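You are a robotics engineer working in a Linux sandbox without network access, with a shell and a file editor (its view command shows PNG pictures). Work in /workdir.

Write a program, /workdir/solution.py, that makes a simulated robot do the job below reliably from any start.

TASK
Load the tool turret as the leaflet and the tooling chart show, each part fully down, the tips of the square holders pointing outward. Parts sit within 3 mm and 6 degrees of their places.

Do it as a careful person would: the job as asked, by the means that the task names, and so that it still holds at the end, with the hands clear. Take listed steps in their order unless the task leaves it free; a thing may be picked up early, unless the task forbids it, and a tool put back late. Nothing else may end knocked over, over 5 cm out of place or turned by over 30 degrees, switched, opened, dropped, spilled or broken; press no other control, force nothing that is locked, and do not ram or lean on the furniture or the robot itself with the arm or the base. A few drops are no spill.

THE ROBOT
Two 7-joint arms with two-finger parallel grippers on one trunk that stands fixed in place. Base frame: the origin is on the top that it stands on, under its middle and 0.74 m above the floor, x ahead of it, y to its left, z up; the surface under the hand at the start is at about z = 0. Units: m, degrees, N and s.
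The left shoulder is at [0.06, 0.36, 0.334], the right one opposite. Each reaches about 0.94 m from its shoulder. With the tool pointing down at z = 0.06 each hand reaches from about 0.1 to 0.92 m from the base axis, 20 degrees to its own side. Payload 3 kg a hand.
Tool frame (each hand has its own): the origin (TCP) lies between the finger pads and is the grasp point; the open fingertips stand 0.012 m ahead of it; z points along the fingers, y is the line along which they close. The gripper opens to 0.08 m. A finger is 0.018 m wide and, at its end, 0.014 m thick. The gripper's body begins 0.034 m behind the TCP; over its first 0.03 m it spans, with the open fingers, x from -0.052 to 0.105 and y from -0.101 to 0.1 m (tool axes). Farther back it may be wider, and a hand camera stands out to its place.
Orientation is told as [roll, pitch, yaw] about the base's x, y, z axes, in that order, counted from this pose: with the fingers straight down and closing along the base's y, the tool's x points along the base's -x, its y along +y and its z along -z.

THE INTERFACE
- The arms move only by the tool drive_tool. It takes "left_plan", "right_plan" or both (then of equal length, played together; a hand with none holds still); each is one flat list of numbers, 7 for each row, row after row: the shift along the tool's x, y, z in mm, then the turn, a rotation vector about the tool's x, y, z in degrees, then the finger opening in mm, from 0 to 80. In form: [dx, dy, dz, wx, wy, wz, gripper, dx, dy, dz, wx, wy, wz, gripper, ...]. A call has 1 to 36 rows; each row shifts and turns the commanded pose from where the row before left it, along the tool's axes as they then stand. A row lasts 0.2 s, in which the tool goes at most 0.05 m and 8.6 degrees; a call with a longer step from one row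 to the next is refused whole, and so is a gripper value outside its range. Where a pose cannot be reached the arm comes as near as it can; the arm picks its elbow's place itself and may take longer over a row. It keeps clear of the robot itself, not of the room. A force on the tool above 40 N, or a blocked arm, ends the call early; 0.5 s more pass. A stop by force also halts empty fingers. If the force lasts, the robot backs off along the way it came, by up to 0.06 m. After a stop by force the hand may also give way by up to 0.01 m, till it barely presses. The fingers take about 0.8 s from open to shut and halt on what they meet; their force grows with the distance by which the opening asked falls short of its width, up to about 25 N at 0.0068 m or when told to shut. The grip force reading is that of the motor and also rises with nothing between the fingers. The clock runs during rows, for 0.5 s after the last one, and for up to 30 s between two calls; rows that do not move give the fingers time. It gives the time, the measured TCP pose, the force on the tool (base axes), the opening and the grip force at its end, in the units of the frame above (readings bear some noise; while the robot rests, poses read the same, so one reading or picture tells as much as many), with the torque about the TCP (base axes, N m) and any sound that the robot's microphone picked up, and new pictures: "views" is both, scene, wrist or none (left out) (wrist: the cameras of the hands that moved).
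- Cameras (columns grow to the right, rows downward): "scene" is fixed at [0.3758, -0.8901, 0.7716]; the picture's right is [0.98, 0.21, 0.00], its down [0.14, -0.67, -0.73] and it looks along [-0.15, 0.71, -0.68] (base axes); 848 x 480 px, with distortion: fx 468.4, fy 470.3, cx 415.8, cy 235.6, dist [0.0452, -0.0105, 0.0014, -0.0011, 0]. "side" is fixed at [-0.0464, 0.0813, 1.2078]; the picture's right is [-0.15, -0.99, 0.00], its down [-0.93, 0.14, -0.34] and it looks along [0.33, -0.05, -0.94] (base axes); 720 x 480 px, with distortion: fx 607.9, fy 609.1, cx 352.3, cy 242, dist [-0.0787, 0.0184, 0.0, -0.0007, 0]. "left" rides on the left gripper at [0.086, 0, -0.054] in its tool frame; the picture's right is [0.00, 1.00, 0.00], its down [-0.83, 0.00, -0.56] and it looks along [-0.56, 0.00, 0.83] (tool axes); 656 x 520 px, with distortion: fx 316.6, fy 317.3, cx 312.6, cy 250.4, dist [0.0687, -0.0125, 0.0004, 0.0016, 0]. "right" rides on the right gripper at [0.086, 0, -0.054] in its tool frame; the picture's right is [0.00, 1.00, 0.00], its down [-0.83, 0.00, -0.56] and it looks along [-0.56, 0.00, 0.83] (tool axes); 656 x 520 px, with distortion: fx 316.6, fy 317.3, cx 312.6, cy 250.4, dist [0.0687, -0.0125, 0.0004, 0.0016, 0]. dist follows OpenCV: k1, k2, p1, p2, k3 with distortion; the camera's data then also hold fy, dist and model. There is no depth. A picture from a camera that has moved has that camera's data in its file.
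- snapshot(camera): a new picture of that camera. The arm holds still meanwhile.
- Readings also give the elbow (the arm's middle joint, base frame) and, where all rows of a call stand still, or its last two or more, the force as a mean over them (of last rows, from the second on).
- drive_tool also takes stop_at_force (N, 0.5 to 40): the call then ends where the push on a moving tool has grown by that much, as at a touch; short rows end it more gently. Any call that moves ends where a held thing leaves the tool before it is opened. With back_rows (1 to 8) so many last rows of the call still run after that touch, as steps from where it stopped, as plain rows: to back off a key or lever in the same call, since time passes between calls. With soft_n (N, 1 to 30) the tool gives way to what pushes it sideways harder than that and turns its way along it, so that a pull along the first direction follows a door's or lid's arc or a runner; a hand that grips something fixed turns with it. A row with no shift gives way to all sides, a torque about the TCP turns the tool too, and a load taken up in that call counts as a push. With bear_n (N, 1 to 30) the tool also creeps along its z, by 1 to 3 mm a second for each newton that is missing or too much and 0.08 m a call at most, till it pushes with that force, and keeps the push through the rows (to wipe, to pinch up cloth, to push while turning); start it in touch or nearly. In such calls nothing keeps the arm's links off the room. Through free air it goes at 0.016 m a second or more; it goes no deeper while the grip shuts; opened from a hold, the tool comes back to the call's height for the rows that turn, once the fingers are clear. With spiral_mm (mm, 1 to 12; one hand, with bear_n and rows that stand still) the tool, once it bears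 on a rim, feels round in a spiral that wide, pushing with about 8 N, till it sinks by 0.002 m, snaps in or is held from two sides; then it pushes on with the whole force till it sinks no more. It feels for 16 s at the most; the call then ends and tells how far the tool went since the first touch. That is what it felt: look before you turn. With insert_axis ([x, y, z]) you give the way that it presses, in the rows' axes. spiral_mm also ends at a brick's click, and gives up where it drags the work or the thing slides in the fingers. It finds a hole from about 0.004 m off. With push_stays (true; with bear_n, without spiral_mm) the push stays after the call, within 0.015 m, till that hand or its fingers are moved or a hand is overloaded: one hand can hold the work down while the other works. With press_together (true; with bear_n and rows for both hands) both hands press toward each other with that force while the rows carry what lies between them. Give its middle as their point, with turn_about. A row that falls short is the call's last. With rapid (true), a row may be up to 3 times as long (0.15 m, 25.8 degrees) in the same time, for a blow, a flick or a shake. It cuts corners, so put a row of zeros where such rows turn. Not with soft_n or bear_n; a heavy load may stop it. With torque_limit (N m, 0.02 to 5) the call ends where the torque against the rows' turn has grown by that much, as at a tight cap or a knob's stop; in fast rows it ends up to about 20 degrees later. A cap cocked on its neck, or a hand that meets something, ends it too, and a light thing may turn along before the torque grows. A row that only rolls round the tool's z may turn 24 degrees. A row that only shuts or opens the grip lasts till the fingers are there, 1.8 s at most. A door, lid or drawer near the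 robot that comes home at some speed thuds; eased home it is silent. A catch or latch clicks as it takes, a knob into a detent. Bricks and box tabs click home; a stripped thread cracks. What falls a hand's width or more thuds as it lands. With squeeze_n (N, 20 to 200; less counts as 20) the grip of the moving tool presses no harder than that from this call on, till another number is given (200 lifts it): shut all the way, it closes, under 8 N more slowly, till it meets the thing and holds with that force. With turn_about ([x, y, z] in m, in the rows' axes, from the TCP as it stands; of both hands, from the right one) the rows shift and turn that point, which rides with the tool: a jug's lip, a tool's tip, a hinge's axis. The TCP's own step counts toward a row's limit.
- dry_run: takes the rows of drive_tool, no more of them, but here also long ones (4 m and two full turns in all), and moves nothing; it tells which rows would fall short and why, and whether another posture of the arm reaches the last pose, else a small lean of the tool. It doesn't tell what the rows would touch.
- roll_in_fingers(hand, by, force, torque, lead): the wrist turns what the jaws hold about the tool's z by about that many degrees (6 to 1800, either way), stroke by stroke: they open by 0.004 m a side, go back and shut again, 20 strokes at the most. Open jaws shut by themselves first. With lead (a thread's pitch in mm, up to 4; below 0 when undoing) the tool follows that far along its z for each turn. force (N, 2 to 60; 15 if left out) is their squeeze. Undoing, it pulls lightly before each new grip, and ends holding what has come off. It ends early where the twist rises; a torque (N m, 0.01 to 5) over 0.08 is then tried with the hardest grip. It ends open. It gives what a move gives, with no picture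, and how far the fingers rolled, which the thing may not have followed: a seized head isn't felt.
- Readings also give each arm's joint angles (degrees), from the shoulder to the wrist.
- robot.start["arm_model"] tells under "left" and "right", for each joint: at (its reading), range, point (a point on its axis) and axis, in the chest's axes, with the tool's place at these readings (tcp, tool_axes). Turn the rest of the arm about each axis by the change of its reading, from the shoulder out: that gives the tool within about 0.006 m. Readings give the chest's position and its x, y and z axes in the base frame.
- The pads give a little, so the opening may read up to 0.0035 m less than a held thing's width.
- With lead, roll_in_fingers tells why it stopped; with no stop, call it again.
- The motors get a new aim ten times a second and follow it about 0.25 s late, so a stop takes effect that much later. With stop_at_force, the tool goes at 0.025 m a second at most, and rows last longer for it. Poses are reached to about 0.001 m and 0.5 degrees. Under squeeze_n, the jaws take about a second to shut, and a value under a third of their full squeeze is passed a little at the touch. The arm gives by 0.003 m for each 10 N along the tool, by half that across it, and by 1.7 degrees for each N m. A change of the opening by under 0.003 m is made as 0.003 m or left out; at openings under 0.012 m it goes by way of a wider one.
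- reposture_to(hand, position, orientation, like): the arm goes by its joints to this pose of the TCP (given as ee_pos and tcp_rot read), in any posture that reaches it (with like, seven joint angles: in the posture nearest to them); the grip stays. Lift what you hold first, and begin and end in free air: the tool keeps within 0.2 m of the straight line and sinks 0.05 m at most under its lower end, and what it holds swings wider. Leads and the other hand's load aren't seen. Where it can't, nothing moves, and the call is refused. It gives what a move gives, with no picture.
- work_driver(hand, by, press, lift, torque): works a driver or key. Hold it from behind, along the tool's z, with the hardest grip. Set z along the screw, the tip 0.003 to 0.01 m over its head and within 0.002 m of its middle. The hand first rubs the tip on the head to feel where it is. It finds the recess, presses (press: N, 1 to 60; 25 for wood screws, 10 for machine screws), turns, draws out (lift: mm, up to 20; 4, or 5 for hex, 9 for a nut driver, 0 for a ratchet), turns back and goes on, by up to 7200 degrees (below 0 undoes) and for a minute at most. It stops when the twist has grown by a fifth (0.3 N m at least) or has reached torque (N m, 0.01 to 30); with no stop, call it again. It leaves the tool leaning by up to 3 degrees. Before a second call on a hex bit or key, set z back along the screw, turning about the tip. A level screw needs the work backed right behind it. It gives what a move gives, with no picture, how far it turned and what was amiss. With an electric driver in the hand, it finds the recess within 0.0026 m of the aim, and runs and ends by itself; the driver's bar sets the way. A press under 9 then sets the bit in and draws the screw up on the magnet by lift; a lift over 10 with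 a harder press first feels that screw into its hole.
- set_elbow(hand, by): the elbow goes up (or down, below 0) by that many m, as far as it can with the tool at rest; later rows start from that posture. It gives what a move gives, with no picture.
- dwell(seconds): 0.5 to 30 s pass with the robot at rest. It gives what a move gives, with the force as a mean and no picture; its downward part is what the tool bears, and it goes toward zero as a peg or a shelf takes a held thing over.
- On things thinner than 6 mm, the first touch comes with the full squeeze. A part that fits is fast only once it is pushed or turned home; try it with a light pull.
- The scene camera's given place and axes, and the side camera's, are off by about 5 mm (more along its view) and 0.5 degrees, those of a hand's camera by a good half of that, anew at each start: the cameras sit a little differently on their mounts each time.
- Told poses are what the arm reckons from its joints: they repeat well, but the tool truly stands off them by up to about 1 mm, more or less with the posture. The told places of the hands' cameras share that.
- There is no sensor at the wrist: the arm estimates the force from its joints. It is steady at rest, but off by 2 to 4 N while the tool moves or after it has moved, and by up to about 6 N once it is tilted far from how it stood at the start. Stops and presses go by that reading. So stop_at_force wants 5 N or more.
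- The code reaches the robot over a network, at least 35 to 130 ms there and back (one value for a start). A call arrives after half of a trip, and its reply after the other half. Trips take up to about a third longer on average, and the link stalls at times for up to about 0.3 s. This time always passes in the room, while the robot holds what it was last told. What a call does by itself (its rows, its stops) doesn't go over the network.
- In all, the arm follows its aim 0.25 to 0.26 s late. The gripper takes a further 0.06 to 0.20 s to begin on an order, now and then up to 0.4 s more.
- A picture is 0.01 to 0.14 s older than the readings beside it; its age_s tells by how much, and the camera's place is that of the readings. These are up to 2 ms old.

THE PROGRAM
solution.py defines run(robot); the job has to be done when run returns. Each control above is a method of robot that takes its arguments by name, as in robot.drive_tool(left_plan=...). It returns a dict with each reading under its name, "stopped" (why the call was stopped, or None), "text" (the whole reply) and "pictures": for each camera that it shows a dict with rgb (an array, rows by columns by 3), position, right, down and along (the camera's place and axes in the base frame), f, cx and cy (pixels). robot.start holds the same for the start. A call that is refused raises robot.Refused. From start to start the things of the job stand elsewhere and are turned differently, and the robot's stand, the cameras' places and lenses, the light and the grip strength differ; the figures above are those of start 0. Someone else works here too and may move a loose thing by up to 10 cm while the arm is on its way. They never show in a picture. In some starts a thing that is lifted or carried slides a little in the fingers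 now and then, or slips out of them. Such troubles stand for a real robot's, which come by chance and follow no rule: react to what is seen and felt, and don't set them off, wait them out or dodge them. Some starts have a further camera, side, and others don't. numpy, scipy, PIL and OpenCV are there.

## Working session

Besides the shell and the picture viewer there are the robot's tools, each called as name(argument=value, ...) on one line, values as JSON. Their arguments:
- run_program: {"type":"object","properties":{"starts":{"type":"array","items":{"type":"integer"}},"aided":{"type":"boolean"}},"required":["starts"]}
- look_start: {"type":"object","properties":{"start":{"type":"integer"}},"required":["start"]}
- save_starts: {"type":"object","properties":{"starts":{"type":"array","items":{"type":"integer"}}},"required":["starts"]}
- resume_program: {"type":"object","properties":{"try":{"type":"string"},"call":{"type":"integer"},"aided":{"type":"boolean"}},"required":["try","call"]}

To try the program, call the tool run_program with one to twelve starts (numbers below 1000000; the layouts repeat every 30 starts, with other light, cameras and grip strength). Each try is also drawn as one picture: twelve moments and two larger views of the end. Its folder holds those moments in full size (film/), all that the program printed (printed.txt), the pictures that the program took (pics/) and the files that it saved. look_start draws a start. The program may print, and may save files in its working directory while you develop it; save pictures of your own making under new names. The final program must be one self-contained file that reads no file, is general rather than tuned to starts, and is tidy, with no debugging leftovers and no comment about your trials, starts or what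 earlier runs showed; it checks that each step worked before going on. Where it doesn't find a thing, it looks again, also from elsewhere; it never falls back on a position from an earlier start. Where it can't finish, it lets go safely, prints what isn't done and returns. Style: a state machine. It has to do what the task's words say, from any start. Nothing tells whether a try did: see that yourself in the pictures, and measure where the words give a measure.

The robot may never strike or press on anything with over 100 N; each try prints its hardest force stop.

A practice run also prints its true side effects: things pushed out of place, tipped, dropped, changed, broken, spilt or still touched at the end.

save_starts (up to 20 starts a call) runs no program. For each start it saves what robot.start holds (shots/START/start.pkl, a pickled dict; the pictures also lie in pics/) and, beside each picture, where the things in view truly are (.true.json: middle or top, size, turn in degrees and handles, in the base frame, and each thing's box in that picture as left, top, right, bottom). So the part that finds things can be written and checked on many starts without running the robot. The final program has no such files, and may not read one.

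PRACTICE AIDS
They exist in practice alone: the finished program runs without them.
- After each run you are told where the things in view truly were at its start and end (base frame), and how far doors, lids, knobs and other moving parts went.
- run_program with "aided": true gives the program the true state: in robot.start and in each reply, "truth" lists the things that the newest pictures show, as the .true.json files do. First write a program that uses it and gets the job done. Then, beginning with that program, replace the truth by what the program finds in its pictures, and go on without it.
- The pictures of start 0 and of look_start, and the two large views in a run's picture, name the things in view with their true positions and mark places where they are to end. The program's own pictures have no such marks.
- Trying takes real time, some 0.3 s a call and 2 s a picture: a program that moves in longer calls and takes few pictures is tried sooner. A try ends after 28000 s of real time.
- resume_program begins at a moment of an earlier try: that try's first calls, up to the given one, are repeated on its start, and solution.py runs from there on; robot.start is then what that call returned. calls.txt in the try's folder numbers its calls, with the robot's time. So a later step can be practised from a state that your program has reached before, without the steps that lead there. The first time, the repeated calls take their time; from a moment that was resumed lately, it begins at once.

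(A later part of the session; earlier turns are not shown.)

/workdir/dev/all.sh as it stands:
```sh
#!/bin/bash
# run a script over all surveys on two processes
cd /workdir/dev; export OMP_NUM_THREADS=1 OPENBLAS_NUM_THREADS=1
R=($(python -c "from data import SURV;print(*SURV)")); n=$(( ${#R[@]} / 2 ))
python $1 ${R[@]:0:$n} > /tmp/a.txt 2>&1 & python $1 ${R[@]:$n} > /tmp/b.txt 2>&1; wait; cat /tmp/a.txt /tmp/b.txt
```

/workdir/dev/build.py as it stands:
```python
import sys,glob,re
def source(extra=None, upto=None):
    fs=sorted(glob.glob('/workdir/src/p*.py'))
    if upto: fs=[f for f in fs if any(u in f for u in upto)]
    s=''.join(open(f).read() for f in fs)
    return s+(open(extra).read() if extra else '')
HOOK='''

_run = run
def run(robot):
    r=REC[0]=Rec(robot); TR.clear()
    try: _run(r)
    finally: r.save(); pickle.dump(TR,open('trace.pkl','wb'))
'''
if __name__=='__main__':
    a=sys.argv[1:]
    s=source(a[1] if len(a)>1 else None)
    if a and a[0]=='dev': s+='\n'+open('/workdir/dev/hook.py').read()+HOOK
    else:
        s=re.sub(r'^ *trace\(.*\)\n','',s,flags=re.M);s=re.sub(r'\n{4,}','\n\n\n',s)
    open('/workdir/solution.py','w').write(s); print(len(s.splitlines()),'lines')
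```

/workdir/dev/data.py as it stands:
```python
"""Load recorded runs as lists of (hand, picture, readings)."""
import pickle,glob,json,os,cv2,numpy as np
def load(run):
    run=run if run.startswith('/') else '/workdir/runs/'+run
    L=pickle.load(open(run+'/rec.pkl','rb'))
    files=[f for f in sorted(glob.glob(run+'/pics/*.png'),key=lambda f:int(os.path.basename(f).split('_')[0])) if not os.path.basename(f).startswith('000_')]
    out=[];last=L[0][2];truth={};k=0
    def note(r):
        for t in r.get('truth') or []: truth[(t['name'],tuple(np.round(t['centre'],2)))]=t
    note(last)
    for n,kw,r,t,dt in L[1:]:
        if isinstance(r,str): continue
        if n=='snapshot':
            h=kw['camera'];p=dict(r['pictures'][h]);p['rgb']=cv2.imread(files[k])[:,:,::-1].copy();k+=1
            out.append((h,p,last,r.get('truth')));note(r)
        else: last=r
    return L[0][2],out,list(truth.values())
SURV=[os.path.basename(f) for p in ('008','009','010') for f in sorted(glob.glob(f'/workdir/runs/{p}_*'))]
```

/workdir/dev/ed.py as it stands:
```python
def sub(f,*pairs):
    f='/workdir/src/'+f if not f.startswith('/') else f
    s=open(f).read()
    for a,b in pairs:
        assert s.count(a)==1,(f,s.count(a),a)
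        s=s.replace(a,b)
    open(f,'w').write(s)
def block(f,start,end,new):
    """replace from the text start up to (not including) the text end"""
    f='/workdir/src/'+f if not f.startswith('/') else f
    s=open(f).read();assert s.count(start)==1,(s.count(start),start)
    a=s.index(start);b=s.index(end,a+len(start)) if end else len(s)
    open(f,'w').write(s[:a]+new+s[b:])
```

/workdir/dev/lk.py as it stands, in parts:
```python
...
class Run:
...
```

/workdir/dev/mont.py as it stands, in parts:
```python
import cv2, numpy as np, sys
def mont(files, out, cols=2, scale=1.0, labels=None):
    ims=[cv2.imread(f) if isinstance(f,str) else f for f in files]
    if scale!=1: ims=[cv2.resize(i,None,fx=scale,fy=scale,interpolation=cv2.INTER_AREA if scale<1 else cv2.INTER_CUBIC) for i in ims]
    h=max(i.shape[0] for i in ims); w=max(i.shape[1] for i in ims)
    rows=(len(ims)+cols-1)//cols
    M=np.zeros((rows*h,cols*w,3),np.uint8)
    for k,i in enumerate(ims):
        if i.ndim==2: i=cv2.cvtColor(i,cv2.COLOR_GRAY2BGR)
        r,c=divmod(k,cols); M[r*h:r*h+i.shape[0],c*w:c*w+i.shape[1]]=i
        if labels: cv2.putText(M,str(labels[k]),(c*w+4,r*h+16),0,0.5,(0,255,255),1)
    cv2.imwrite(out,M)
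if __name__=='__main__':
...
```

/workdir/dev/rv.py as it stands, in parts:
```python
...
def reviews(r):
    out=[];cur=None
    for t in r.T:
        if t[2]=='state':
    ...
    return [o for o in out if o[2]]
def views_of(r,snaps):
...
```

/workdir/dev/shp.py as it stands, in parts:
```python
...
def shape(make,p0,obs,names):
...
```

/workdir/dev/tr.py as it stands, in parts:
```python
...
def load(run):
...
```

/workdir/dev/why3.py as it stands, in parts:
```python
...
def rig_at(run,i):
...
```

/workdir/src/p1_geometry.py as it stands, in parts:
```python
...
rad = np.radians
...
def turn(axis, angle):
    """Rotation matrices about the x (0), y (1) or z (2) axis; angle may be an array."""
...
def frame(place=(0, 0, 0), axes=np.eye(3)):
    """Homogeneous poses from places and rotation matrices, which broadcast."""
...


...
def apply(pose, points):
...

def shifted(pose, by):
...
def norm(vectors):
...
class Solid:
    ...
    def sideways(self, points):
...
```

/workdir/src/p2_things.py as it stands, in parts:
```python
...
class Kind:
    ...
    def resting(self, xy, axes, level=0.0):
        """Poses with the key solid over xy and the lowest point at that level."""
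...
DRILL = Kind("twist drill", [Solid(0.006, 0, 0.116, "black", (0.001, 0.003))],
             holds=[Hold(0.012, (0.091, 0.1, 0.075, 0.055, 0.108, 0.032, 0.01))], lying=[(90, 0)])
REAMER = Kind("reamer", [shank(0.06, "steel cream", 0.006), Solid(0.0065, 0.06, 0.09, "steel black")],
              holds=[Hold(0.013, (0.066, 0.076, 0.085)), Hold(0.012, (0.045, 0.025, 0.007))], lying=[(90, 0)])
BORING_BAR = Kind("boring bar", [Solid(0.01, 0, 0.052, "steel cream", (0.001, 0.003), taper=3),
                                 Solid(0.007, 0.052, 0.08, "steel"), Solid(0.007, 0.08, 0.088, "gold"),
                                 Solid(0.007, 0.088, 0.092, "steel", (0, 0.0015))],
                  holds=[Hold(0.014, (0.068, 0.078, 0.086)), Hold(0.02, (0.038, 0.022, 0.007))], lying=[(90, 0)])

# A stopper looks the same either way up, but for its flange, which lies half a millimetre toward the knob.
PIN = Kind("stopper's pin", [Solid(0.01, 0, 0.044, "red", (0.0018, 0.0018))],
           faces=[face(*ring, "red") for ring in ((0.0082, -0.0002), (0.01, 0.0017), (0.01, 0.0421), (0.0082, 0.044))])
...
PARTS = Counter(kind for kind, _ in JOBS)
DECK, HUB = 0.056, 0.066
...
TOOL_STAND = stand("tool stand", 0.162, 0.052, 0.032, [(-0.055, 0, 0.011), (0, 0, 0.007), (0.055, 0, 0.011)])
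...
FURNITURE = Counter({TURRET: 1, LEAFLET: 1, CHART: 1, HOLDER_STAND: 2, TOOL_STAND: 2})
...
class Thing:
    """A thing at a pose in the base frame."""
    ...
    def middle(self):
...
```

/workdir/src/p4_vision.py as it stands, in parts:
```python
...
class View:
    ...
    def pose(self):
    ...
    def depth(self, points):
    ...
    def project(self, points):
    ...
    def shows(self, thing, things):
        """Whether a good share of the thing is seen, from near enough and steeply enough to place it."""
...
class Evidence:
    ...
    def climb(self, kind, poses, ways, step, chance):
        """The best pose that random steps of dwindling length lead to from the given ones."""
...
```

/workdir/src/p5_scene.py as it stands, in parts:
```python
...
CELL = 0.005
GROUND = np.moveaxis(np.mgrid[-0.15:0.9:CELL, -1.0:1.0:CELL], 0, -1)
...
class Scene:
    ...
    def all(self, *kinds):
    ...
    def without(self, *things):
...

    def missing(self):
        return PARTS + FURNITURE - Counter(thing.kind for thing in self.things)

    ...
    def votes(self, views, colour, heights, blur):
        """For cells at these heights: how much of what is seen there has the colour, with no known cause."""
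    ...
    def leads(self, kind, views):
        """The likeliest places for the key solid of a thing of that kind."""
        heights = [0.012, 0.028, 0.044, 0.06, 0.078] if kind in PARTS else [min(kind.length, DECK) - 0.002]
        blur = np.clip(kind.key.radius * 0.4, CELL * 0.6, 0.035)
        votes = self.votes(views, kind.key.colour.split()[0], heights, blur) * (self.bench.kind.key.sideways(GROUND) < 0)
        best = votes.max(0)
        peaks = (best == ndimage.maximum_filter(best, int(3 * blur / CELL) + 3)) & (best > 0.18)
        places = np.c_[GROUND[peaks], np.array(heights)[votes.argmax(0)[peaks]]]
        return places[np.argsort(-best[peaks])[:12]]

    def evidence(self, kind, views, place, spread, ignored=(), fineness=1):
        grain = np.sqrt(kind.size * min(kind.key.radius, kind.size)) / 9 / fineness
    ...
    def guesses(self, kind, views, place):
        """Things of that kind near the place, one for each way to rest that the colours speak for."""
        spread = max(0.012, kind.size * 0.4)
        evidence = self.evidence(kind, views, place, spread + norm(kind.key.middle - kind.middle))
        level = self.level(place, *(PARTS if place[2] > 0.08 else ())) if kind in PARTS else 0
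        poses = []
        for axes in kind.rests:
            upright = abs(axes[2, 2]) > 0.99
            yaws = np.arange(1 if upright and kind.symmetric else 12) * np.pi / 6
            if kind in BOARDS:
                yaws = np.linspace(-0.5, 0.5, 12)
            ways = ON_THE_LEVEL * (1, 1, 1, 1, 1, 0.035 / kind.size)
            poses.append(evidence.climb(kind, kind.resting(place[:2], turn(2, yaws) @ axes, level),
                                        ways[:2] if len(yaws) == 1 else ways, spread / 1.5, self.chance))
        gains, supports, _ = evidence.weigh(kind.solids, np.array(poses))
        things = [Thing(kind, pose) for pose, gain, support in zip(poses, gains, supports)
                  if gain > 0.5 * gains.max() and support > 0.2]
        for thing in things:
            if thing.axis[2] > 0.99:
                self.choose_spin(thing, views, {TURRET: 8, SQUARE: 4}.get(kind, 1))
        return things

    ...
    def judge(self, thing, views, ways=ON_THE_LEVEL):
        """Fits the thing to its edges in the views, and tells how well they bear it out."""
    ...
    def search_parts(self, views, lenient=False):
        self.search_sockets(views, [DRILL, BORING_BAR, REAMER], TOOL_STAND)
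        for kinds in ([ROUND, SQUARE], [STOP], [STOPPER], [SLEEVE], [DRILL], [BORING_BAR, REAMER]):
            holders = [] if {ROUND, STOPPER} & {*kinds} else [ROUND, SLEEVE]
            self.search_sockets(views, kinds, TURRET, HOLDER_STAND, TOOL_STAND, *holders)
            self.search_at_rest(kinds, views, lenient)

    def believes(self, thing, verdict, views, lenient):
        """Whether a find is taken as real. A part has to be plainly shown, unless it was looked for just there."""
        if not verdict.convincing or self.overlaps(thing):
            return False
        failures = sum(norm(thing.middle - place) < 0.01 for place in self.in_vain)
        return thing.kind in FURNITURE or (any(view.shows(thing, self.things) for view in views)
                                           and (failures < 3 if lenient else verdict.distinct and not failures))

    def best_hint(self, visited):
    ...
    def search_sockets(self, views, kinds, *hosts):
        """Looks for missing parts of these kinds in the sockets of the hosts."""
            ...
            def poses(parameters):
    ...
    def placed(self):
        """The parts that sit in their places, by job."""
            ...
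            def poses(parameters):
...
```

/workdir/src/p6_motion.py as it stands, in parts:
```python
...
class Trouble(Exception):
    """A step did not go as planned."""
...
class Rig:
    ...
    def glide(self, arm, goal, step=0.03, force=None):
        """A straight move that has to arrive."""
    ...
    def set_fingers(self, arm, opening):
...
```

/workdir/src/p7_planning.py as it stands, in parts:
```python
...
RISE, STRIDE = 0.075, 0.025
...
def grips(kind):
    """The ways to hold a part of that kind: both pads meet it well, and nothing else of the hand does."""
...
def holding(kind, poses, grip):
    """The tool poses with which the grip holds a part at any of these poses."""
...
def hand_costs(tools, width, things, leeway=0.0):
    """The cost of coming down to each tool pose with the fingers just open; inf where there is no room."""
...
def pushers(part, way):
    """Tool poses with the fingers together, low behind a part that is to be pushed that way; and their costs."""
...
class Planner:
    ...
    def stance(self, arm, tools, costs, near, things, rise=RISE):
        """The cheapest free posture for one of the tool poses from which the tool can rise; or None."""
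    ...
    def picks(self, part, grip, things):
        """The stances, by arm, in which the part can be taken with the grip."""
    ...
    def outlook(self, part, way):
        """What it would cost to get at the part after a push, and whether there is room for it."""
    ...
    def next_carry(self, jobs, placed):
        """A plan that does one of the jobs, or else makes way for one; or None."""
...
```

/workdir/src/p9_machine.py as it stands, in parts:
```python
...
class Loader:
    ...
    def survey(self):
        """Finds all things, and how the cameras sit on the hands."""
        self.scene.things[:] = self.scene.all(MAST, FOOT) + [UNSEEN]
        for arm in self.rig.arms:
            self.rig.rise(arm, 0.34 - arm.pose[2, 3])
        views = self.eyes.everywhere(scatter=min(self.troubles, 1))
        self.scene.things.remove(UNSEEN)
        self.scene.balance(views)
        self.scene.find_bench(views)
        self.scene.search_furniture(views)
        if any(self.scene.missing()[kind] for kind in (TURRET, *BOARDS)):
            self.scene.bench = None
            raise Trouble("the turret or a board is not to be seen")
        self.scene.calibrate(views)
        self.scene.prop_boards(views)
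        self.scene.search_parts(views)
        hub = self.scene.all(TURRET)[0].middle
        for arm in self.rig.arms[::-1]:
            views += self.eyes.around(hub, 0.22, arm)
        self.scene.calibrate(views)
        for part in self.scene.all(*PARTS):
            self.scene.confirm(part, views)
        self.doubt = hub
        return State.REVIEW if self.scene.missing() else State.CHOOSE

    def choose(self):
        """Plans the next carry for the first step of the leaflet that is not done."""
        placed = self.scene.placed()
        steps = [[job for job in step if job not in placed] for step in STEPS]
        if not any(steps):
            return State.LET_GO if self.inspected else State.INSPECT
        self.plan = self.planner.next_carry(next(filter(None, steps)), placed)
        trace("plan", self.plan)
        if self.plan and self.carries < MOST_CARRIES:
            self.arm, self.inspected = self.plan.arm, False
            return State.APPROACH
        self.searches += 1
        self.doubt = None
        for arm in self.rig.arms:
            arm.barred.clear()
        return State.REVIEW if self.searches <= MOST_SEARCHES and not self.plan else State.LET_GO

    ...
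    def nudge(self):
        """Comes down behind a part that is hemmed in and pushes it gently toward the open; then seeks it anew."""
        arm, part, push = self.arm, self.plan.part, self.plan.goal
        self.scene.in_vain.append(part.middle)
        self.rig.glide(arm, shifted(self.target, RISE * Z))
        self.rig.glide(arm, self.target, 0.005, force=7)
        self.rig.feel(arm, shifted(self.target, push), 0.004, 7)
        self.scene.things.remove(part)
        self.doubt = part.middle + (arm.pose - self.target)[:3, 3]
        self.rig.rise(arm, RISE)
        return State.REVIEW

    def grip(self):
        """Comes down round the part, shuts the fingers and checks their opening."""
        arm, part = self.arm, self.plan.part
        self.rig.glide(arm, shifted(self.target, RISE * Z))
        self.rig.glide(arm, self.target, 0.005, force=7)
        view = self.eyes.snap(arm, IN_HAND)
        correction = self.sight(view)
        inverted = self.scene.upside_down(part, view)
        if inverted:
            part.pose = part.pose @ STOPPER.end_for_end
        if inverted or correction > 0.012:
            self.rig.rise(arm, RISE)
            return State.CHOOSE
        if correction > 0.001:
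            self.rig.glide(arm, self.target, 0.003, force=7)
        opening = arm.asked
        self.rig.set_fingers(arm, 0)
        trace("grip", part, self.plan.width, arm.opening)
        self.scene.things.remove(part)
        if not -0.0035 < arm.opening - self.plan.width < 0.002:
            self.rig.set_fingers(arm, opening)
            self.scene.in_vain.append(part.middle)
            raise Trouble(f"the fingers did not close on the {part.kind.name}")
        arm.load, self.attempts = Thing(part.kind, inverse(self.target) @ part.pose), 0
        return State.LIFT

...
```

```bash
cd /workdir/dev; export OMP_NUM_THREADS=1 OPENBLAS_NUM_THREADS=1; cat > lv.py <<'E'
from rv import *
for run,call,xy in(('025_start129',724,(0.327,-0.383)),('025_start126',777,(0.322,-0.179)),('025_start126',838,(0.322,-0.179))):
    r=Run(run);snaps=[s for c,n,s in reviews(r) if c==call][0][:3]
    V,sc=views_of(r,snaps)
    for t in sc.all(REAMER): sc.things.remove(t)
    H=[0.012,0.028,0.044,0.06,0.078,0.1]
    v=sc.votes(V,'steel',H,0.003);i=np.unravel_index(norm(GROUND-xy).argmin(),GROUND.shape[:2])
    print(run,call,v[:,i[0]-1:i[0]+2,i[1]-1:i[1]+2].max((1,2)));print(np.round(sc.leads(REAMER,V),3).tolist())
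    th=Thing(REAMER,frame((*xy,0.032)));print(sc.judge(th,V),th.middle)
    for g in sc.guesses(REAMER,V,np.array([*xy,0.06])): print('  guess',g.middle,g.axis,sc.judge(g,V))
E
python lv.py
```

```text
025_start129 724 [0.18 0.04 0.24 0.39 0.47 0.79]
[[0.57, -0.515, 0.044], [0.55, -0.515, 0.012], [0.605, -0.115, 0.012], [0.27, -0.445, 0.028], [0.585, -0.515, 0.06], [0.56, -0.175, 0.028], [0.64, -0.15, 0.06], [0.365, -0.32, 0.028], [0.405, -0.395, 0.028], [0.72, -0.11, 0.012], [0.685, -0.12, 0.028], [0.325, -0.43, 0.028]]
Verdict(gain=np.float64(0.001094202217683563), support=np.float64(0.55096011816839), match=np.float64(0.9202363367799113), edges=np.float64(0.6656541679520819)) [ 0.33 -0.38  0.08]
  guess [ 0.33 -0.38  0.08] [0. 0. 1.] Verdict(gain=np.float64(0.001094202217683563), support=np.float64(0.55096011816839), match=np.float64(0.9202363367799113), edges=np.float64(0.6655745875951956))
025_start126 777 [0.   0.   0.   0.13 0.43 0.6 ]
[[0.35, -0.16, 0.028], [0.28, -0.16, 0.028], [0.335, -0.16, 0.028], [0.265, -0.14, 0.012], [0.265, -0.16, 0.028], [0.28, 0.385, 0.028], [0.25, -0.16, 0.028], [0.565, 0.035, 0.044], [0.3, 0.31, 0.06], [0.29, 0.345, 0.044], [0.315, -0.16, 0.028], [0.535, 0.03, 0.012]]
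Verdict(gain=np.float64(0.0008110717806454702), support=np.float64(0.4042089985486212), match=np.float64(0.920899854862119), edges=np.float64(0.6565569001626259)) [ 0.32 -0.18  0.08]
  guess [ 0.32 -0.18  0.08] [0. 0. 1.] Verdict(gain=np.float64(0.0008110717806454702), support=np.float64(0.4039158810732415), match=np.float64(0.920957215373459), edges=np.float64(0.6569082669259967))
  guess [ 0.31 -0.16  0.04] [0.99 0.14 0.  ] Verdict(gain=np.float64(0.0005476998515053567), support=np.float64(0.19646899049343594), match=np.float64(0.7908555907650521), edges=np.float64(0.15793951514623644))
025_start126 838 [0.   0.   0.   0.16 0.43 0.61]
[[0.45, 0.315, 0.028], [0.26, -0.16, 0.028], [0.34, 0.08, 0.012], [0.41, 0.3, 0.078], [0.285, -0.16, 0.028], [0.365, -0.16, 0.028], [0.355, -0.16, 0.012], [0.55, 0.025, 0.044], [0.41, 0.455, 0.012], [0.185, 0.32, 0.028], [0.385, 0.335, 0.044], [0.25, -0.215, 0.012]]
Verdict(gain=np.float64(0.0006059275755380388), support=np.float64(0.34415584415584416), match=np.float64(0.8896103896103896), edges=np.float64(0.5983836831502168)) [ 0.32 -0.18  0.08]
  guess [ 0.32 -0.18  0.08] [0. 0. 1.] Verdict(gain=np.float64(0.0006089212888559145), support=np.float64(0.3457792207792208), match=np.float64(0.8896103896103896), edges=np.float64(0.5930244084178002))
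  guess [ 0.32 -0.16  0.04] [0.99 0.1  0.  ] Verdict(gain=np.float64(0.0005124488771873706), support=np.float64(0.17633928571428573), match=np.float64(0.8397321428571428), edges=np.float64(0.19457703817693892))
```

```bash
cd /workdir/dev; export OMP_NUM_THREADS=1 OPENBLAS_NUM_THREADS=1; cat why4.py; python tr.py 025_start137 159 520 -q | cut -c1-170; python why4.py 025_start137 507 0.145 0.26 2>&1 | tail -30
```

```text
"""plans for a part in the scene of a run at a snapshot: why4.py RUN call x y"""
from why3 import *
def topview(sc,c,half=0.55,px=700,mark=None):
    im=np.full((px,px,3),235,np.uint8)
    def uv(P): return np.c_[px/2-(P[:,1]-c[1])/half*px/2,px/2-(P[:,0]-c[0])/half*px/2].astype(np.int32)
    items=[(apply(t.pose,s.vertices),t,s in t.kind.guards) for t in sc.things+[sc.bench] for s in t.kind.solids+t.kind.guards]
    for P,t,g in sorted(items,key=lambda i:i[0][:,2].max()):
        h=cv2.convexHull(uv(P));z=P[:,2].max()
        if t.kind.name not in('prop','bench') and not g and z<0.5: cv2.fillConvexPoly(im,h,(0,0,255) if t is mark else (0,150,0) if t.kind in PARTS else (int(max(220-z*1500,60)),)*3)
        cv2.polylines(im,[h],True,(0,0,0))
    return im
if __name__=='__main__':
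    rig,pl=rig_at(sys.argv[1],int(sys.argv[2]));xy=np.array(sys.argv[3:5],float);sc=rig.scene
    part=min(sc.all(*PARTS),key=lambda p:norm(p.middle[:2]-xy));print(part.kind.name,part.pose)
    cv2.imwrite('/workdir/view/a.png',topview(sc,(0.35,xy[1]*0.6),mark=part))
    def show(p): return p and (round(p.cost,1),round(p.pick.cost,1),p.arm.name,p.width,deg(p.pick.tool*0.99999),np.reshape(p.goal,(-1,4,4))[0,:3,3] if p.width else p.goal)
    print('effort',pl.effort(part,sc.without(part)))
    seats=loaded(sc.all(TURRET)[0],sc.placed())
    for job,seat in seats.items():
        if job[0] is part.kind and job not in sc.placed(): print(job[1],show(pl.carry(part,[seat.pose])))
    for k,goals in itertools.groupby(pl.rests(part,ways_to_let_go(part.kind)),lambda goal:round(goal[0,2,2],1)):
        goals=list(goals);print(k,len(goals),show(pl.carry(part,goals)),[g[0,:2,3] for g in goals][:8])
    print('nudge',show(pl.nudge(part)))
159 --DROPPED cpu 138 real 505
159 !! TROUBLE (test) dropped the red stopper
161 --REVIEW cpu 138 real 507
171 == PLAN square holder [149. 532.  33.] tilt 0 left lean 30 cost 8.2 job 6 q [-114  -82   91  167   60   90  -74]
195 --DROPPED cpu 154 real 578
195 !! TROUBLE (test) dropped the square holder
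197 --REVIEW cpu 154 real 579
204 confirm round holder [-0.18  0.27  0.05] moved [ 1.  -1.4  0. ] err[ -13.1 -118.2   14. ] tilt 0.0/90
204 == PLAN square holder [432. 338.  20.] tilt 90 right lean 15 cost 4.6 job None q [  55   56   13   68  -26   46 -132]
230 == PLAN square holder [ 413. -288.   20.] tilt 90 left lean 30 cost 7.4 job None q [ 74  46 -10  87 -32  40  91]
239 confirm square holder [0.51 0.55 0.41] moved [-0.8 -0.7  0. ] err[-1.8 -0.1  0. ] tilt 90.0/90
242 confirm square holder [-0.02  0.21  0.4 ] moved [-0.9  0.3  0. ] err[-2.6  0.3  0. ] tilt 90.0/90
242 !! TROUBLE a square holder is not where it was
243 --REVIEW cpu 195 real 700
254 == PLAN square holder [ 413. -288.   20.] tilt 90 left lean 15 cost 8.1 job None q [ 57  46  11  84 -30  47  84]
265 confirm square holder [0.34 0.38 0.44] moved [ 0.8 -0.5  0. ] err[-1.1 -0.3  0. ] tilt 90.0/90
281 == PLAN square holder [342. 753.  33.] tilt 0 left lean 15 cost 1.9 job 6 q [-40  14 -15 133  16  47  22]
288 confirm square holder [0.32 0.38 0.49] moved [-0.   0.2  0. ] err[-0.1 -0.7 -0.5] tilt 0.0/0
303 == PLAN round holder [145. 213.  34.] tilt 0 right lean 15 cost 2.9 job None q [ 46  23  33 128   1  24 -57]
329 == PLAN red stopper [112. 241.  16.] tilt 70 right lean 20 cost 16.1 job None q [ 72  24  17 132  26   9 -58]
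334 --NUDGE cpu 252 real 927
338 --REVIEW cpu 252 real 932
380 == PLAN None
380 --REVIEW cpu 282 real 983
417 == PLAN None
417 --REVIEW cpu 303 real 1072
455 == PLAN red stopper [132. 251.  16.] tilt 70 right lean 20 cost 16.3 job None q [ 75  24  13 131  25   7 -49]
462 --NUDGE cpu 321 real 1194
466 --REVIEW cpu 321 real 1198
507 == PLAN None
507 --GIVEUP cpu 347 real 1243
507 == PLAN round holder [197. 135.  34.] tilt 0 right lean 0 cost 1.8 job 2 q [  58   14   16  135   -7   32 -153]
519 --DROPPED cpu 350 real 1301
519 !! TROUBLE (test) dropped the round holder
calls 1610 cpu 649 real 2875
square holder [[-1.    0.01  0.    0.25]
 [-0.01 -1.   -0.    0.2 ]
 [-0.    0.    1.    0.02]
 [ 0.    0.    0.    1.  ]]
effort 1.0543512071566106
1.0 16 (np.float64(4.3), np.float64(3.4), 'left', 0.04, 15, array([0.54, 0.62, 0.  ])) [array([0.54, 0.62]), array([ 0.46, -0.1 ]), array([0.32, 0.74]), array([0.44, 0.72]), array([ 0.46, -0.22]), array([0.25, 0.44]), array([0.25, 0.52]), array([0.33, 0.44])]
0.0 29 (np.float64(8.8), np.float64(4.6), 'left', 0.04, 45, array([0.49, 0.62, 0.02])) [array([0.49, 0.62]), array([ 0.41, -0.1 ]), array([0.27, 0.74]), array([0.39, 0.72]), array([ 0.41, -0.22]), array([0.49, 0.62]), array([ 0.41, -0.1 ]), array([0.27, 0.74])]
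-0.5 10 (np.float64(19.1), np.float64(13.8), 'left', 0.04, 60, array([0.5 , 0.62, 0.05])) [array([0.5 , 0.62]), array([ 0.42, -0.1 ]), array([0.28, 0.74]), array([0.4 , 0.72]), array([ 0.42, -0.22]), array([0.5 , 0.62]), array([ 0.42, -0.1 ]), array([0.28, 0.74])]
-1.0 5 None [array([0.54, 0.62]), array([ 0.46, -0.1 ]), array([0.32, 0.74]), array([0.44, 0.72]), array([ 0.46, -0.22])]
nudge None
```

```bash
cd /workdir/dev; export OMP_NUM_THREADS=1 OPENBLAS_NUM_THREADS=1; python - <<'E'
from lk import *
r=Run('025_start137');print([i for i in r.snaps if 500<i<525])
E
python why4.py 025_start137 511 0.145 0.26 2>&1 | tail -12;  python rv.py 025_start137 338 466 -v | grep -E "REVIEW|stopper"
```

```text
[503, 505, 507, 511, 514]
red stopper [[-0.3   0.47 -0.83  0.16]
 [-0.16 -0.89 -0.44  0.27]
 [-0.94  0.    0.34  0.01]
 [ 0.    0.    0.    1.  ]]
effort inf
8 None
1.0 16 None [array([0.54, 0.62]), array([0.32, 0.74]), array([ 0.46, -0.1 ]), array([0.44, 0.72]), array([ 0.46, -0.22]), array([0.25, 0.44]), array([0.25, 0.52]), array([0.33, 0.44])]
0.3 10 None [array([0.52, 0.62]), array([0.3 , 0.74]), array([ 0.44, -0.1 ]), array([0.42, 0.72]), array([ 0.44, -0.22]), array([0.52, 0.62]), array([0.3 , 0.74]), array([ 0.44, -0.1 ])]
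0.0 10 None [array([0.52, 0.62]), array([0.3 , 0.74]), array([ 0.44, -0.1 ]), array([0.42, 0.72]), array([ 0.44, -0.22]), array([0.52, 0.62]), array([0.3 , 0.74]), array([ 0.44, -0.1 ])]
-0.2 10 None [array([0.52, 0.62]), array([0.3 , 0.74]), array([ 0.44, -0.1 ]), array([0.42, 0.72]), array([ 0.44, -0.22]), array([0.52, 0.62]), array([0.3 , 0.74]), array([ 0.44, -0.1 ])]
-1.0 5 None [array([0.54, 0.62]), array([0.32, 0.74]), array([ 0.46, -0.1 ]), array([0.44, 0.72]), array([ 0.46, -0.22])]
nudge None
025_start137 338 REVIEW 3 3s recons 0 [] ['OFF stock stop [0.127, 0.063, 0.034] 3mm tilt 8/0']
     confirm red stopper [340. 114.  58.] 0 [0.95 0.95 0.75]
     socket red stopper [276. 615.  34.] 0 [0 0 0]
     lead red stopper [128. 247.  22.] 0 [0.66 0.77 0.39]
     lead red stopper [132. 251.  16.] 70 [0.94 0.94 0.83]
     lead red stopper [132. 251.  17.] 90 [0.91 0.91 0.56]
     lead red stopper [129. 247.  22.] 180 [0.68 0.78 0.37]
     settle red stopper [132. 251.  16.] 70 [0.94 0.94 0.83] [0.94 0.94 0.83]
025_start137 466 REVIEW 3 3s recons 1 [] ['OFF stock stop [0.127, 0.063, 0.034] 3mm tilt 8/0']
     confirm red stopper [340. 114.  58.] 0 [0.95 0.95 0.72]
     socket red stopper [276. 615.  34.] 0 [0 0 0]
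     lead red stopper [140. 257.  22.] 0 [0.68 0.78 0.41]
     lead red stopper [145. 260.  16.] 70 [0.94 0.94 0.86]
     lead red stopper [145. 260.  17.] 90 [0.94 0.94 0.62]
     lead red stopper [140. 257.  22.] 180 [0.68 0.78 0.42]
     settle red stopper [145. 260.  16.] 70 [0.94 0.94 0.86] [0.95 0.95 0.87]
```

View /workdir/view/a.png

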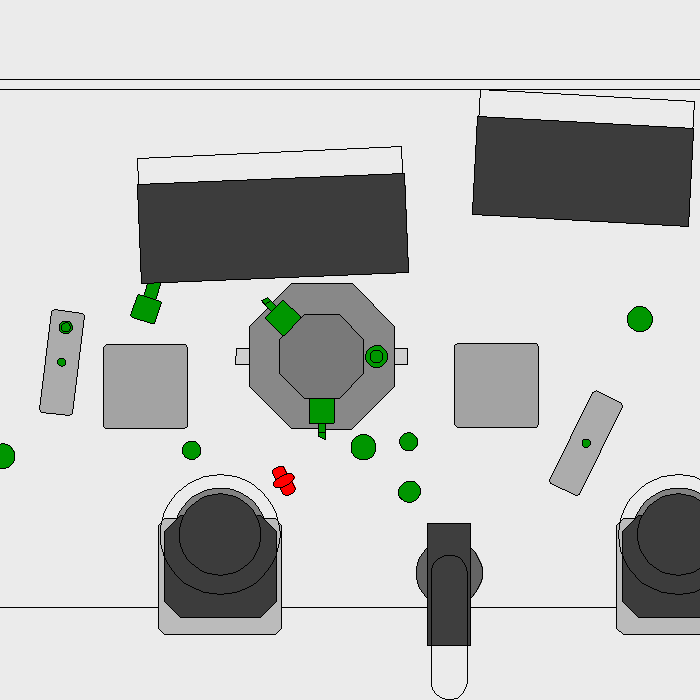

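```bash
cd /workdir/dev; export OMP_NUM_THREADS=1 OPENBLAS_NUM_THREADS=1; python - <<'E'
from ed import *
sub('p5_scene.py',
('''        heights = [0.012, 0.028, 0.044, 0.06, 0.078] if kind in PARTS else [min(kind.length, DECK) - 0.002]
        blur = np.clip(kind.key.radius * 0.4, CELL * 0.6, 0.035)
        votes = self.votes(views, kind.key.colour.split()[0], heights, blur) * (self.bench.kind.key.sideways(GROUND) < 0)
        best = votes.max(0)
        peaks = (best == ndimage.maximum_filter(best, int(3 * blur / CELL) + 3)) & (best > 0.18)
        places = np.c_[GROUND[peaks], np.array(heights)[votes.argmax(0)[peaks]]]
        return places[np.argsort(-best[peaks])[:12]]
''','''        heights = [0.012, 0.028, 0.044, 0.06, 0.078] if kind in PARTS else [min(kind.length, DECK) - 0.002]
        blur = np.clip(kind.key.radius * 0.4, CELL * 0.6, 0.035)
        for heights, count in [(heights, 12)] + [([0.1], 4)] * (kind in RODS):
            votes = self.votes(views, kind.key.colour.split()[0], heights, blur) * (self.bench.kind.key.sideways(GROUND) < 0)
            best = votes.max(0)
            peaks = (best == ndimage.maximum_filter(best, int(3 * blur / CELL) + 3)) & (best > 0.18)
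            places = np.c_[GROUND[peaks], np.array(heights)[votes.argmax(0)[peaks]]]
            yield from places[np.argsort(-best[peaks])[:count]]
'''),
('''        level = self.level(place, *(PARTS if place[2] > 0.08 else ())) if kind in PARTS else 0
''','''        bearers = PARTS if place[2] > 0.08 else ()
        level = self.level(place, *bearers) if kind in PARTS else 0
'''),
('''            poses.append(evidence.climb(kind, kind.resting(place[:2], turn(2, yaws) @ axes, level),
                                        ways[:2] if len(yaws) == 1 else ways, spread / 1.5, self.chance))
''','''            pose = evidence.climb(kind, kind.resting(place[:2], turn(2, yaws) @ axes, level),
                                  ways[:2] if len(yaws) == 1 else ways, spread / 1.5, self.chance)
            poses.append(shifted(pose, (self.level(pose[:3, 3], *bearers) - level) * Z) if upright and kind in PARTS else pose)
'''),
('''        self.search_sockets(views, [DRILL, BORING_BAR, REAMER], TOOL_STAND)
''','''        self.search_sockets(views, RODS, TOOL_STAND)
'''))
sub('p2_things.py',('''
# A stopper looks the same either way up''','''RODS = [DRILL, BORING_BAR, REAMER]

# A stopper looks the same either way up'''))
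E
grep -n "leads(" ../src/*.py *.py | head; grep -n -B3 -A3 "^RODS" ../src/p2_things.py
python rv.py 025_start137 1070 -v | grep -E "REVIEW|drill"; python rv.py 025_start129 724 -v | grep -E "REVIEW|reamer";  python rv.py 025_start126 777 838 -v | grep -E "REVIEW|reamer"
```

```text
../src/p5_scene.py:113:    def leads(self, kind, views):
../src/p5_scene.py:229:        for place in itertools.chain(*(self.leads(kind, views) for kind in kinds)):
lv.py:8:    print(run,call,v[:,i[0]-1:i[0]+2,i[1]-1:i[1]+2].max((1,2)));print(np.round(sc.leads(REAMER,V),3).tolist())
safe_017.py:897:    def leads(self, kind, views):
safe_017.py:974:        for place in itertools.chain(*(self.leads(kind, views) for kind in kinds)):
79-                                 Solid(0.007, 0.052, 0.08, "steel"), Solid(0.007, 0.08, 0.088, "gold"),
80-                                 Solid(0.007, 0.088, 0.092, "steel", (0, 0.0015))],
81-                  holds=[Hold(0.014, (0.068, 0.078, 0.086)), Hold(0.02, (0.038, 0.022, 0.007))], lying=[(90, 0)])
82:RODS = [DRILL, BORING_BAR, REAMER]
83-
84-# A stopper looks the same either way up, but for its flange, which lies half a millimetre toward the knob.
85-PIN = Kind("stopper's pin", [Solid(0.01, 0, 0.044, "red", (0.0018, 0.0018))],
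025_start137 1070 REVIEW 3 4s recons 0 [] ['MISSED twist drill [0.327, 0.588, 0.09] tilt 0']
     socket twist drill [ 204. -216.   62.] 0 [0 0 0]
     socket twist drill [ 204. -216.   62.] 0 [0 0 0]
     socket twist drill [279. 139. 122.] 0 [0 0 0]
     lead twist drill [327. 588.  90.] 0 [0.58 0.9  0.72]
     lead twist drill [352. 312. 114.] 0 [0 0 0]
     lead twist drill [352. 282.  62.] 90 [0.37 0.97 0.1 ]
     lead twist drill [327. 588.  90.] 0 [0.58 0.9  0.72]
     lead twist drill [354. 308. 114.] 0 [0 0 0]
     lead twist drill [327. 588.  90.] 0 [0.58 0.9  0.72]
     lead twist drill [354. 308. 114.] 0 [0 0 0]
     lead twist drill [327. 588.  90.] 0 [0.58 0.9  0.71]
     lead twist drill [327. 588.  90.] 0 [0.58 0.9  0.71]
025_start129 724 REVIEW 3 6s recons 0 [] []
     socket reamer [ 320. -403.   49.] 0 [-0.1   0.55  0.29]
     socket reamer [ 320. -403.   49.] 0 [-0.1   0.55  0.29]
     socket reamer [426.   1. 109.] 0 [0 0 0]
     lead reamer [ 547. -108.   45.] 0 [0.31 0.99 0.14]
     lead reamer [ 596. -105.    6.] 90 [0.35 0.99 0.7 ]
     lead reamer [ 548. -466.   45.] 0 [0.3  0.99 0.16]
     lead reamer [ 605. -175.   45.] 0 [0.68 0.68 0.44]
     lead reamer [ 684. -130.    6.] 90 [0.89 0.89 0.77]
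     lead reamer [ 356. -295.    6.] 90 [0.25 0.82 0.54]
     lead reamer [ 690. -128.    6.] 90 [0.9  0.9  0.76]
     lead reamer [669. -99.   6.] 90 [0.33 0.98 0.65]
     lead reamer [ 327. -383.   77.] 0 [0.55 0.92 0.67]
     lead reamer [ 559. -193.   45.] 0 [0.3  0.99 0.21]
     lead reamer [ 605. -159.    6.] 90 [0.87 0.87 0.77]
     lead reamer [ 553. -476.   45.] 0 [0.3  0.98 0.1 ]
     lead reamer [ 545. -108.   45.] 0 [0.31 0.99 0.16]
     settle reamer [ 327. -383.   77.] 0 [0.55 0.92 0.67] [0.55 0.93 0.66]
025_start126 777 REVIEW 3 3s recons 0 [] []
     socket reamer [427. 201. 109.] 0 [0 0 0]
     lead reamer [531.  -3.  45.] 0 [0.3  0.98 0.33]
     lead reamer [323. 285.  63.] 90 [0.25 0.98 0.12]
     lead reamer [ 323. -177.   77.] 0 [0.39 0.92 0.66]
     settle reamer [ 323. -177.   77.] 0 [0.39 0.92 0.66] [0.38 0.92 0.68]
025_start126 838 REVIEW 3 6s recons 0 [] []
     confirm reamer [ 320. -188.   49.] 0 [-0.52  0.36  0.18]
     socket reamer [279. 139. 109.] 0 [-0.26  0.61  0.17]
     lead reamer [449. 340.   6.] 90 [0.79 0.79 0.42]
     lead reamer [324. 118.  14.] 90 [0.33 0.51 0.62]
     lead reamer [423. 317.   6.] 90 [0.87 0.87 0.32]
     lead reamer [390. 458.   6.] 90 [0.49 0.67 0.17]
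     lead reamer [172. 354.   6.] 90 [0.4  0.67 0.25]
     lead reamer [425. 342.   6.] 90 [-0.04  0.49  0.13]
     lead reamer [446. 370.   6.] 90 [0.68 0.7  0.33]
     lead reamer [ 324. -177.   77.] 0 [0.35 0.89 0.59]
     lead reamer [ 320. -162.   39.] 90 [0.17 0.82 0.19]
     lead reamer [385. 250.  92.] 90 [0.19 0.93 0.36]
     lead reamer [644.  44.  45.] 0 [0.87 0.91 0.34]
     lead reamer [634.  54.   6.] 90 [0.95 0.95 0.8 ]
     settle reamer [ 324. -177.   77.] 0 [0.35 0.89 0.6 ] [0.34 0.88 0.61]
```

```bash
cd /workdir/dev; export OMP_NUM_THREADS=1 OPENBLAS_NUM_THREADS=1; cat why3.py | head -20; cat > why5.py <<'E'
from why3 import *
rig,pl=rig_at(sys.argv[1],int(sys.argv[2]));xy=np.array(sys.argv[3:5],float);sc=rig.scene
part=min(sc.all(*PARTS),key=lambda p:norm(p.middle[:2]-xy));things=sc.without(part)
for a in np.arange(0,360,15):
    way=np.array([np.cos(rad(a)),np.sin(rad(a)),0]);o=[pl.outlook(part,s*STRIDE*way) for s in (1,2,3,4)]
    tools,costs=pushers(part,way);c0=costs+hand_costs(tools,0,things+[part]);c1=np.maximum(c0,hand_costs(shifted(tools,STRIDE*way),0,things))
    st=[pl.stance(arm,tools,c1,arm.joints,things) for arm in rig.arms]
    print(a,np.round(o,1),len(tools),np.isfinite(c0).sum(),np.isfinite(c1).sum(),[s and round(s.cost,1) for s in st])
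for w in (0.02,0.044):
    for g in grips(part.kind):
        if g.width==w:
            T=holding(part.kind,part.pose,g.pose);c=hand_costs(T,w,things)
            if np.isfinite(c).any(): print(w,round(g.cost,2),np.sort(c)[:3],{a.name:round(s.cost,1) for a,s in pl.picks(part,g,things).items()})
E
python why5.py 025_start137 511 0.145 0.26
```

```text
"""why no grip, in the scene of a run at a snapshot: why3.py RUN call kind x y"""
from lk import *
def deg(t): return round(np.degrees(np.arccos(-t[2,2])))
def rig_at(run,i):
    r=Run(run);i=max(k for k in r.snaps if k<=i);v,sc,arm=r.look(i)
    class Rb: start=r.L[0][2];Refused=KeyError
    rig=Rig(Rb);rig.arms=sc.arms;rig.scene=sc
    for a in rig.arms: a.joints=PARK.copy();a.pose=a.tool(PARK);a.load=None
    return rig,Planner(rig)
def why(rig,pl,part):
    sc=rig.scene;things=sc.without(part);kind=part.kind
    print(part.kind.name,part.middle*1000,part.axis,[(t.kind.name,np.round(t.middle*1000)) for t in things if norm(t.middle-part.middle)<0.2],'effort',pl.effort(part,things))
    rows=[]
    for b,g in ranked(kind,part.pose):
        tools=holding(kind,part.pose,g.pose);tools=tools[tools[:,2,2]<0.05]
        fg=np.min([clearance(things,apply(shifted(tools,h*Z),finger_points(g.width+2*PLAY))) for h in(0,0.02)],0)-0.0012
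        for t,f in zip(tools[fg>-0.004],fg[fg>-0.004]):
            P=np.vstack([apply(shifted(t,h*Z),BODY_POINTS) for h in(0,0.02,RISE)]);bg=min([(o.distance(P,True).min()-0.006,o.kind.name) for o in things if norm(o.middle-part.middle)<0.35]+[(P[:,2].min()-0.006,'bench')])
            for a in rig.arms:
                q=a.postures(t,60)
0 [11.2 13.2 14.5  inf] 600 0 0 [None, None]
15 [11.5 12.7 13.7 14.6] 600 1 0 [None, None]
30 [11.4 12.5 13.4 13.7] 600 1 0 [None, None]
45 [12.  11.8 12.6 12.8] 600 4 0 [None, None]
60 [12.  12.7 13.1 13.9] 600 5 0 [None, None]
75 [12.3 13.2 14.6 14.9] 600 9 0 [None, None]
90 [12.4  inf  inf  inf] 600 7 0 [None, None]
105 [12.9  inf  inf  inf] 600 13 0 [None, None]
120 [13. inf inf inf] 600 8 0 [None, None]
135 [13. inf inf inf] 600 9 0 [None, None]
150 [13. inf inf inf] 600 5 0 [None, None]
165 [12.4  inf  inf  inf] 600 7 0 [None, None]
180 [12.  13.5  inf  inf] 600 3 0 [None, None]
195 [12.1 12.8 13.7 13.1] 600 3 0 [None, None]
210 [11.5 11.9 12.3 11.4] 600 2 0 [None, None]
225 [11.2 11.4 10.4  9.8] 600 0 0 [None, None]
240 [10.6 10.2  9.3  8.1] 600 0 0 [None, None]
255 [10.1  9.9  9.5  9.6] 600 0 0 [None, None]
270 [ 9.7  9.7 10.1 10.2] 600 0 0 [None, None]
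285 [ 9.9  9.7 11.2 11.9] 600 0 0 [None, None]
300 [10.1 11.  11.6 12.9] 600 0 0 [None, None]
315 [10.8 11.5 12.6  inf] 600 0 0 [None, None]
330 [11.  11.9 13.8  inf] 600 0 0 [None, None]
345 [11.2 13.   inf  inf] 600 0 0 [None, None]
```

```bash
cd /workdir/dev; export OMP_NUM_THREADS=1 OPENBLAS_NUM_THREADS=1; python - <<'E'
from ed import *
sub('p5_scene.py',
('''        return thing.kind in FURNITURE or (any(view.shows(thing, self.things) for view in views)
                                           and (failures < 3 if lenient else verdict.distinct and not failures))
''','''        enough = verdict.edges > 0.34 and failures < 3 if lenient else verdict.distinct and not failures
        return thing.kind in FURNITURE or (enough and any(view.shows(thing, self.things) for view in views))
'''))
sub('p9_machine.py',
('''        self.plan = self.planner.next_carry(next(filter(None, steps)), placed)
''','''        jobs = next(filter(None, steps))
        self.plan = self.planner.next_carry(jobs, placed)
'''),
('''        for arm in self.rig.arms:
            arm.barred.clear()
''','''        for arm in self.rig.arms:
            arm.barred.clear()
        for part in self.scene.all(*dict(jobs)):
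            if self.searches == 2 and part not in placed.values():
                self.scene.forget(part)
'''),
('''        self.scene.in_vain.append(part.middle)
        self.rig.glide(arm, shifted(self.target, RISE * Z))
''','''        self.rig.glide(arm, shifted(self.target, RISE * Z))
'''),
('''        self.scene.things.remove(part)
        self.doubt = part.middle + (arm.pose - self.target)[:3, 3]
''','''        self.scene.forget(part)
        self.doubt = part.middle + (arm.pose - self.target)[:3, 3]
'''),
('''        self.scene.things.remove(part)
        if not -0.0035 < arm.opening - self.plan.width < 0.002:
            self.rig.set_fingers(arm, opening)
            self.scene.in_vain.append(part.middle)
            raise Trouble(f"the fingers did not close on the {part.kind.name}")
''','''        if not -0.0035 < arm.opening - self.plan.width < 0.002:
            self.rig.set_fingers(arm, opening)
            self.scene.forget(part)
            raise Trouble(f"the fingers did not close on the {part.kind.name}")
        self.scene.things.remove(part)
'''))
sub('p5_scene.py',
('''    def missing(self):
''','''    def forget(self, part):
        """Has the part searched for anew, and believed less readily at the same place."""
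        self.things.remove(part)
        self.in_vain.append(part.middle)

    def missing(self):
'''))
E
python build.py dev; (./all.sh v1.py > /tmp/all.log 2>&1); cat /tmp/all.log | cut -c1-150
```

```text
2200 lines
Still running in the background as job /tmp/bash_jobs.1000/ada57bb2befe (pid 10756).
```

```bash
cat /tmp/all.log | cut -c1-150
```

```text
008_start1 t 0.8 12.1 48.7 turret (array([ 0.34, -0.  ]), -0.0) median err 0.7 {}
008_start13 t 1.0 10.3 48.9 turret (array([ 0.341, -0.201]), -0.0) median err 1.2 {}
008_start15 t 0.8 9.1 47.6 turret (array([ 0.34 , -0.001]), -0.0) median err 1.1 {}
008_start22 t 1.0 11.7 54.3 turret (array([ 0.34, -0.1 ]), -0.0) median err 0.8 {}
008_start23 t 0.9 13.9 55.2 turret (array([ 0.291, -0.001]), -0.1) median err 1.0 {}
     red stopper [0.293 0.193 0.023] err [ 0.9 -1.2  0.2] tilt 19 159 dyaw 0
008_start25 t 0.9 11.9 63.3 turret (array([0.29 , 0.049]), -0.0) median err 1.0 {}
008_start27 t 1.0 12.1 59.6 turret (array([0.341, 0.099]), -0.1) median err 1.5 {}
008_start28 t 0.9 10.5 52.1 turret (array([0.34, 0.2 ]), 0.0) median err 0.7 {}
008_start3 t 0.8 8.9 50.7 turret (array([ 0.339, -0.1  ]), -0.0) median err 0.9 {}
     red stopper [0.206 0.072 0.022] err [-0.4  0.2  0. ] tilt 0 180 dyaw 0
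008_start4 t 1.0 11.7 53.9 turret (array([ 0.34, -0.  ]), -0.0) median err 0.7 {}
008_start7 t 1.0 11.8 42.1 turret (array([ 0.34 , -0.001]), -0.0) median err 1.0 {}
008_start8 t 0.9 10.7 52.0 turret (array([0.34 , 0.001]), 0.0) median err 0.9 {}
009_start10 t 1.0 12.7 50.9 turret (array([ 0.339, -0.099]), -0.1) median err 1.4 {}
009_start11 t 1.0 10.1 60.4 turret (array([ 0.34, -0.2 ]), 0.1) median err 0.8 {}
009_start12 t 1.0 11.2 50.6 turret (array([ 0.34, -0.2 ]), 0.0) median err 0.6 {}
009_start14 t 0.8 11.2 48.9 turret (array([0.29 , 0.001]), -0.1) median err 1.0 {}
009_start2 t 1.0 9.4 46.8 turret (array([ 0.34 , -0.199]), 0.0) median err 0.7 {}
     tooling chart [ 0.632 -0.599  0.133] err [-8.4  4.1 -0.5] tilt 0 0 dyaw -4.1
009_start30 t 0.8 10.1 47.1 turret (array([0.34, 0.  ]), -0.0) median err 0.7 {}
009_start5 t 1.0 11.3 54.1 turret (array([0.291, 0.1  ]), 0.0) median err 1.0 {}
009_start6 t 1.0 10.4 56.0 turret (array([0.34, 0.2 ]), 0.1) median err 0.6 {}
009_start9 t 1.0 12.0 57.3 turret (array([0.34 , 0.001]), 0.0) median err 0.9 {}
010_start16 t 1.1 12.5 56.6 turret (array([ 0.34, -0.1 ]), -0.0) median err 0.8 {}
010_start17 t 1.0 11.9 61.7 turret (array([0.34, 0.2 ]), 0.0) median err 0.7 {}
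010_start18 t 0.8 10.4 46.2 turret (array([0.29 , 0.251]), 0.0) median err 0.9 {}
010_start19 t 1.0 12.8 63.5 turret (array([0.34, 0.1 ]), -0.0) median err 0.5 {}
010_start20 t 1.0 11.6 53.5 turret (array([ 0.34, -0.1 ]), -0.0) median err 0.7 {}
010_start21 t 0.9 11.0 55.8 turret (array([0.341, 0.201]), 0.1) median err 1.3 {}
010_start24 t 1.0 11.7 62.2 turret (array([ 0.341, -0.1  ]), -0.0) median err 0.7 {}
010_start26 t 0.9 10.7 51.0 turret (array([ 0.34, -0.2 ]), -0.0) median err 0.7 {}
010_start29 t 1.0 12.2 53.9 turret (array([ 0.339, -0.1  ]), -0.0) median err 0.9 {}
```

```bash
cd /workdir/dev; export OMP_NUM_THREADS=1 OPENBLAS_NUM_THREADS=1; cat > ch.py <<'E'
from v1 import *
ims=[]
for run in SURV:
    n=int(run.split('start')[1])%30
    arms,V,T=views_of(run);things=pickle.load(open(f'scenes/{n}.pkl','rb'))[0]
    P=[p for k,p in things if k=='tooling chart'][0]
    s,t=np.meshgrid(np.linspace(0.17,-0.17,330),np.linspace(1,0,290))
    pts=apply(P,np.stack([-0.097+0.151*t,s,0.002+0.263*t],-1).reshape(-1,3))
    out=np.zeros((290,330,3),np.uint8);best=np.full((290,330),np.inf)
    def cover(v):
        px=v.project(pts);u,w=np.clip(px,0,v.size-1).astype(int).T
        return px,(v.open[w,u]&(v.depth(pts)>0.05)).reshape(290,330)
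    for v in sorted(V,key=lambda v:-cover(v)[1].mean()/norm(v.pose[:3,3]-pts.mean(0))**0.5):
        px,ok=cover(v);ok&=np.isinf(best)
        im=cv2.remap(v.rgb[:,:,::-1].copy(),px.reshape(290,330,2).astype(np.float32),None,cv2.INTER_CUBIC)
        out[ok]=im[ok];best[ok]=0
    cv2.putText(out,str(n),(280,280),0,0.8,(0,0,255),2);ims.append((n,out))
ims=[i for n,i in sorted(ims,key=lambda x:x[0])]
cv2.imwrite('/workdir/view/a.png',np.vstack([np.hstack(ims[i:i+6]) for i in range(0,30,6)]))
E
python ch.py
```

```text
(no output)
```

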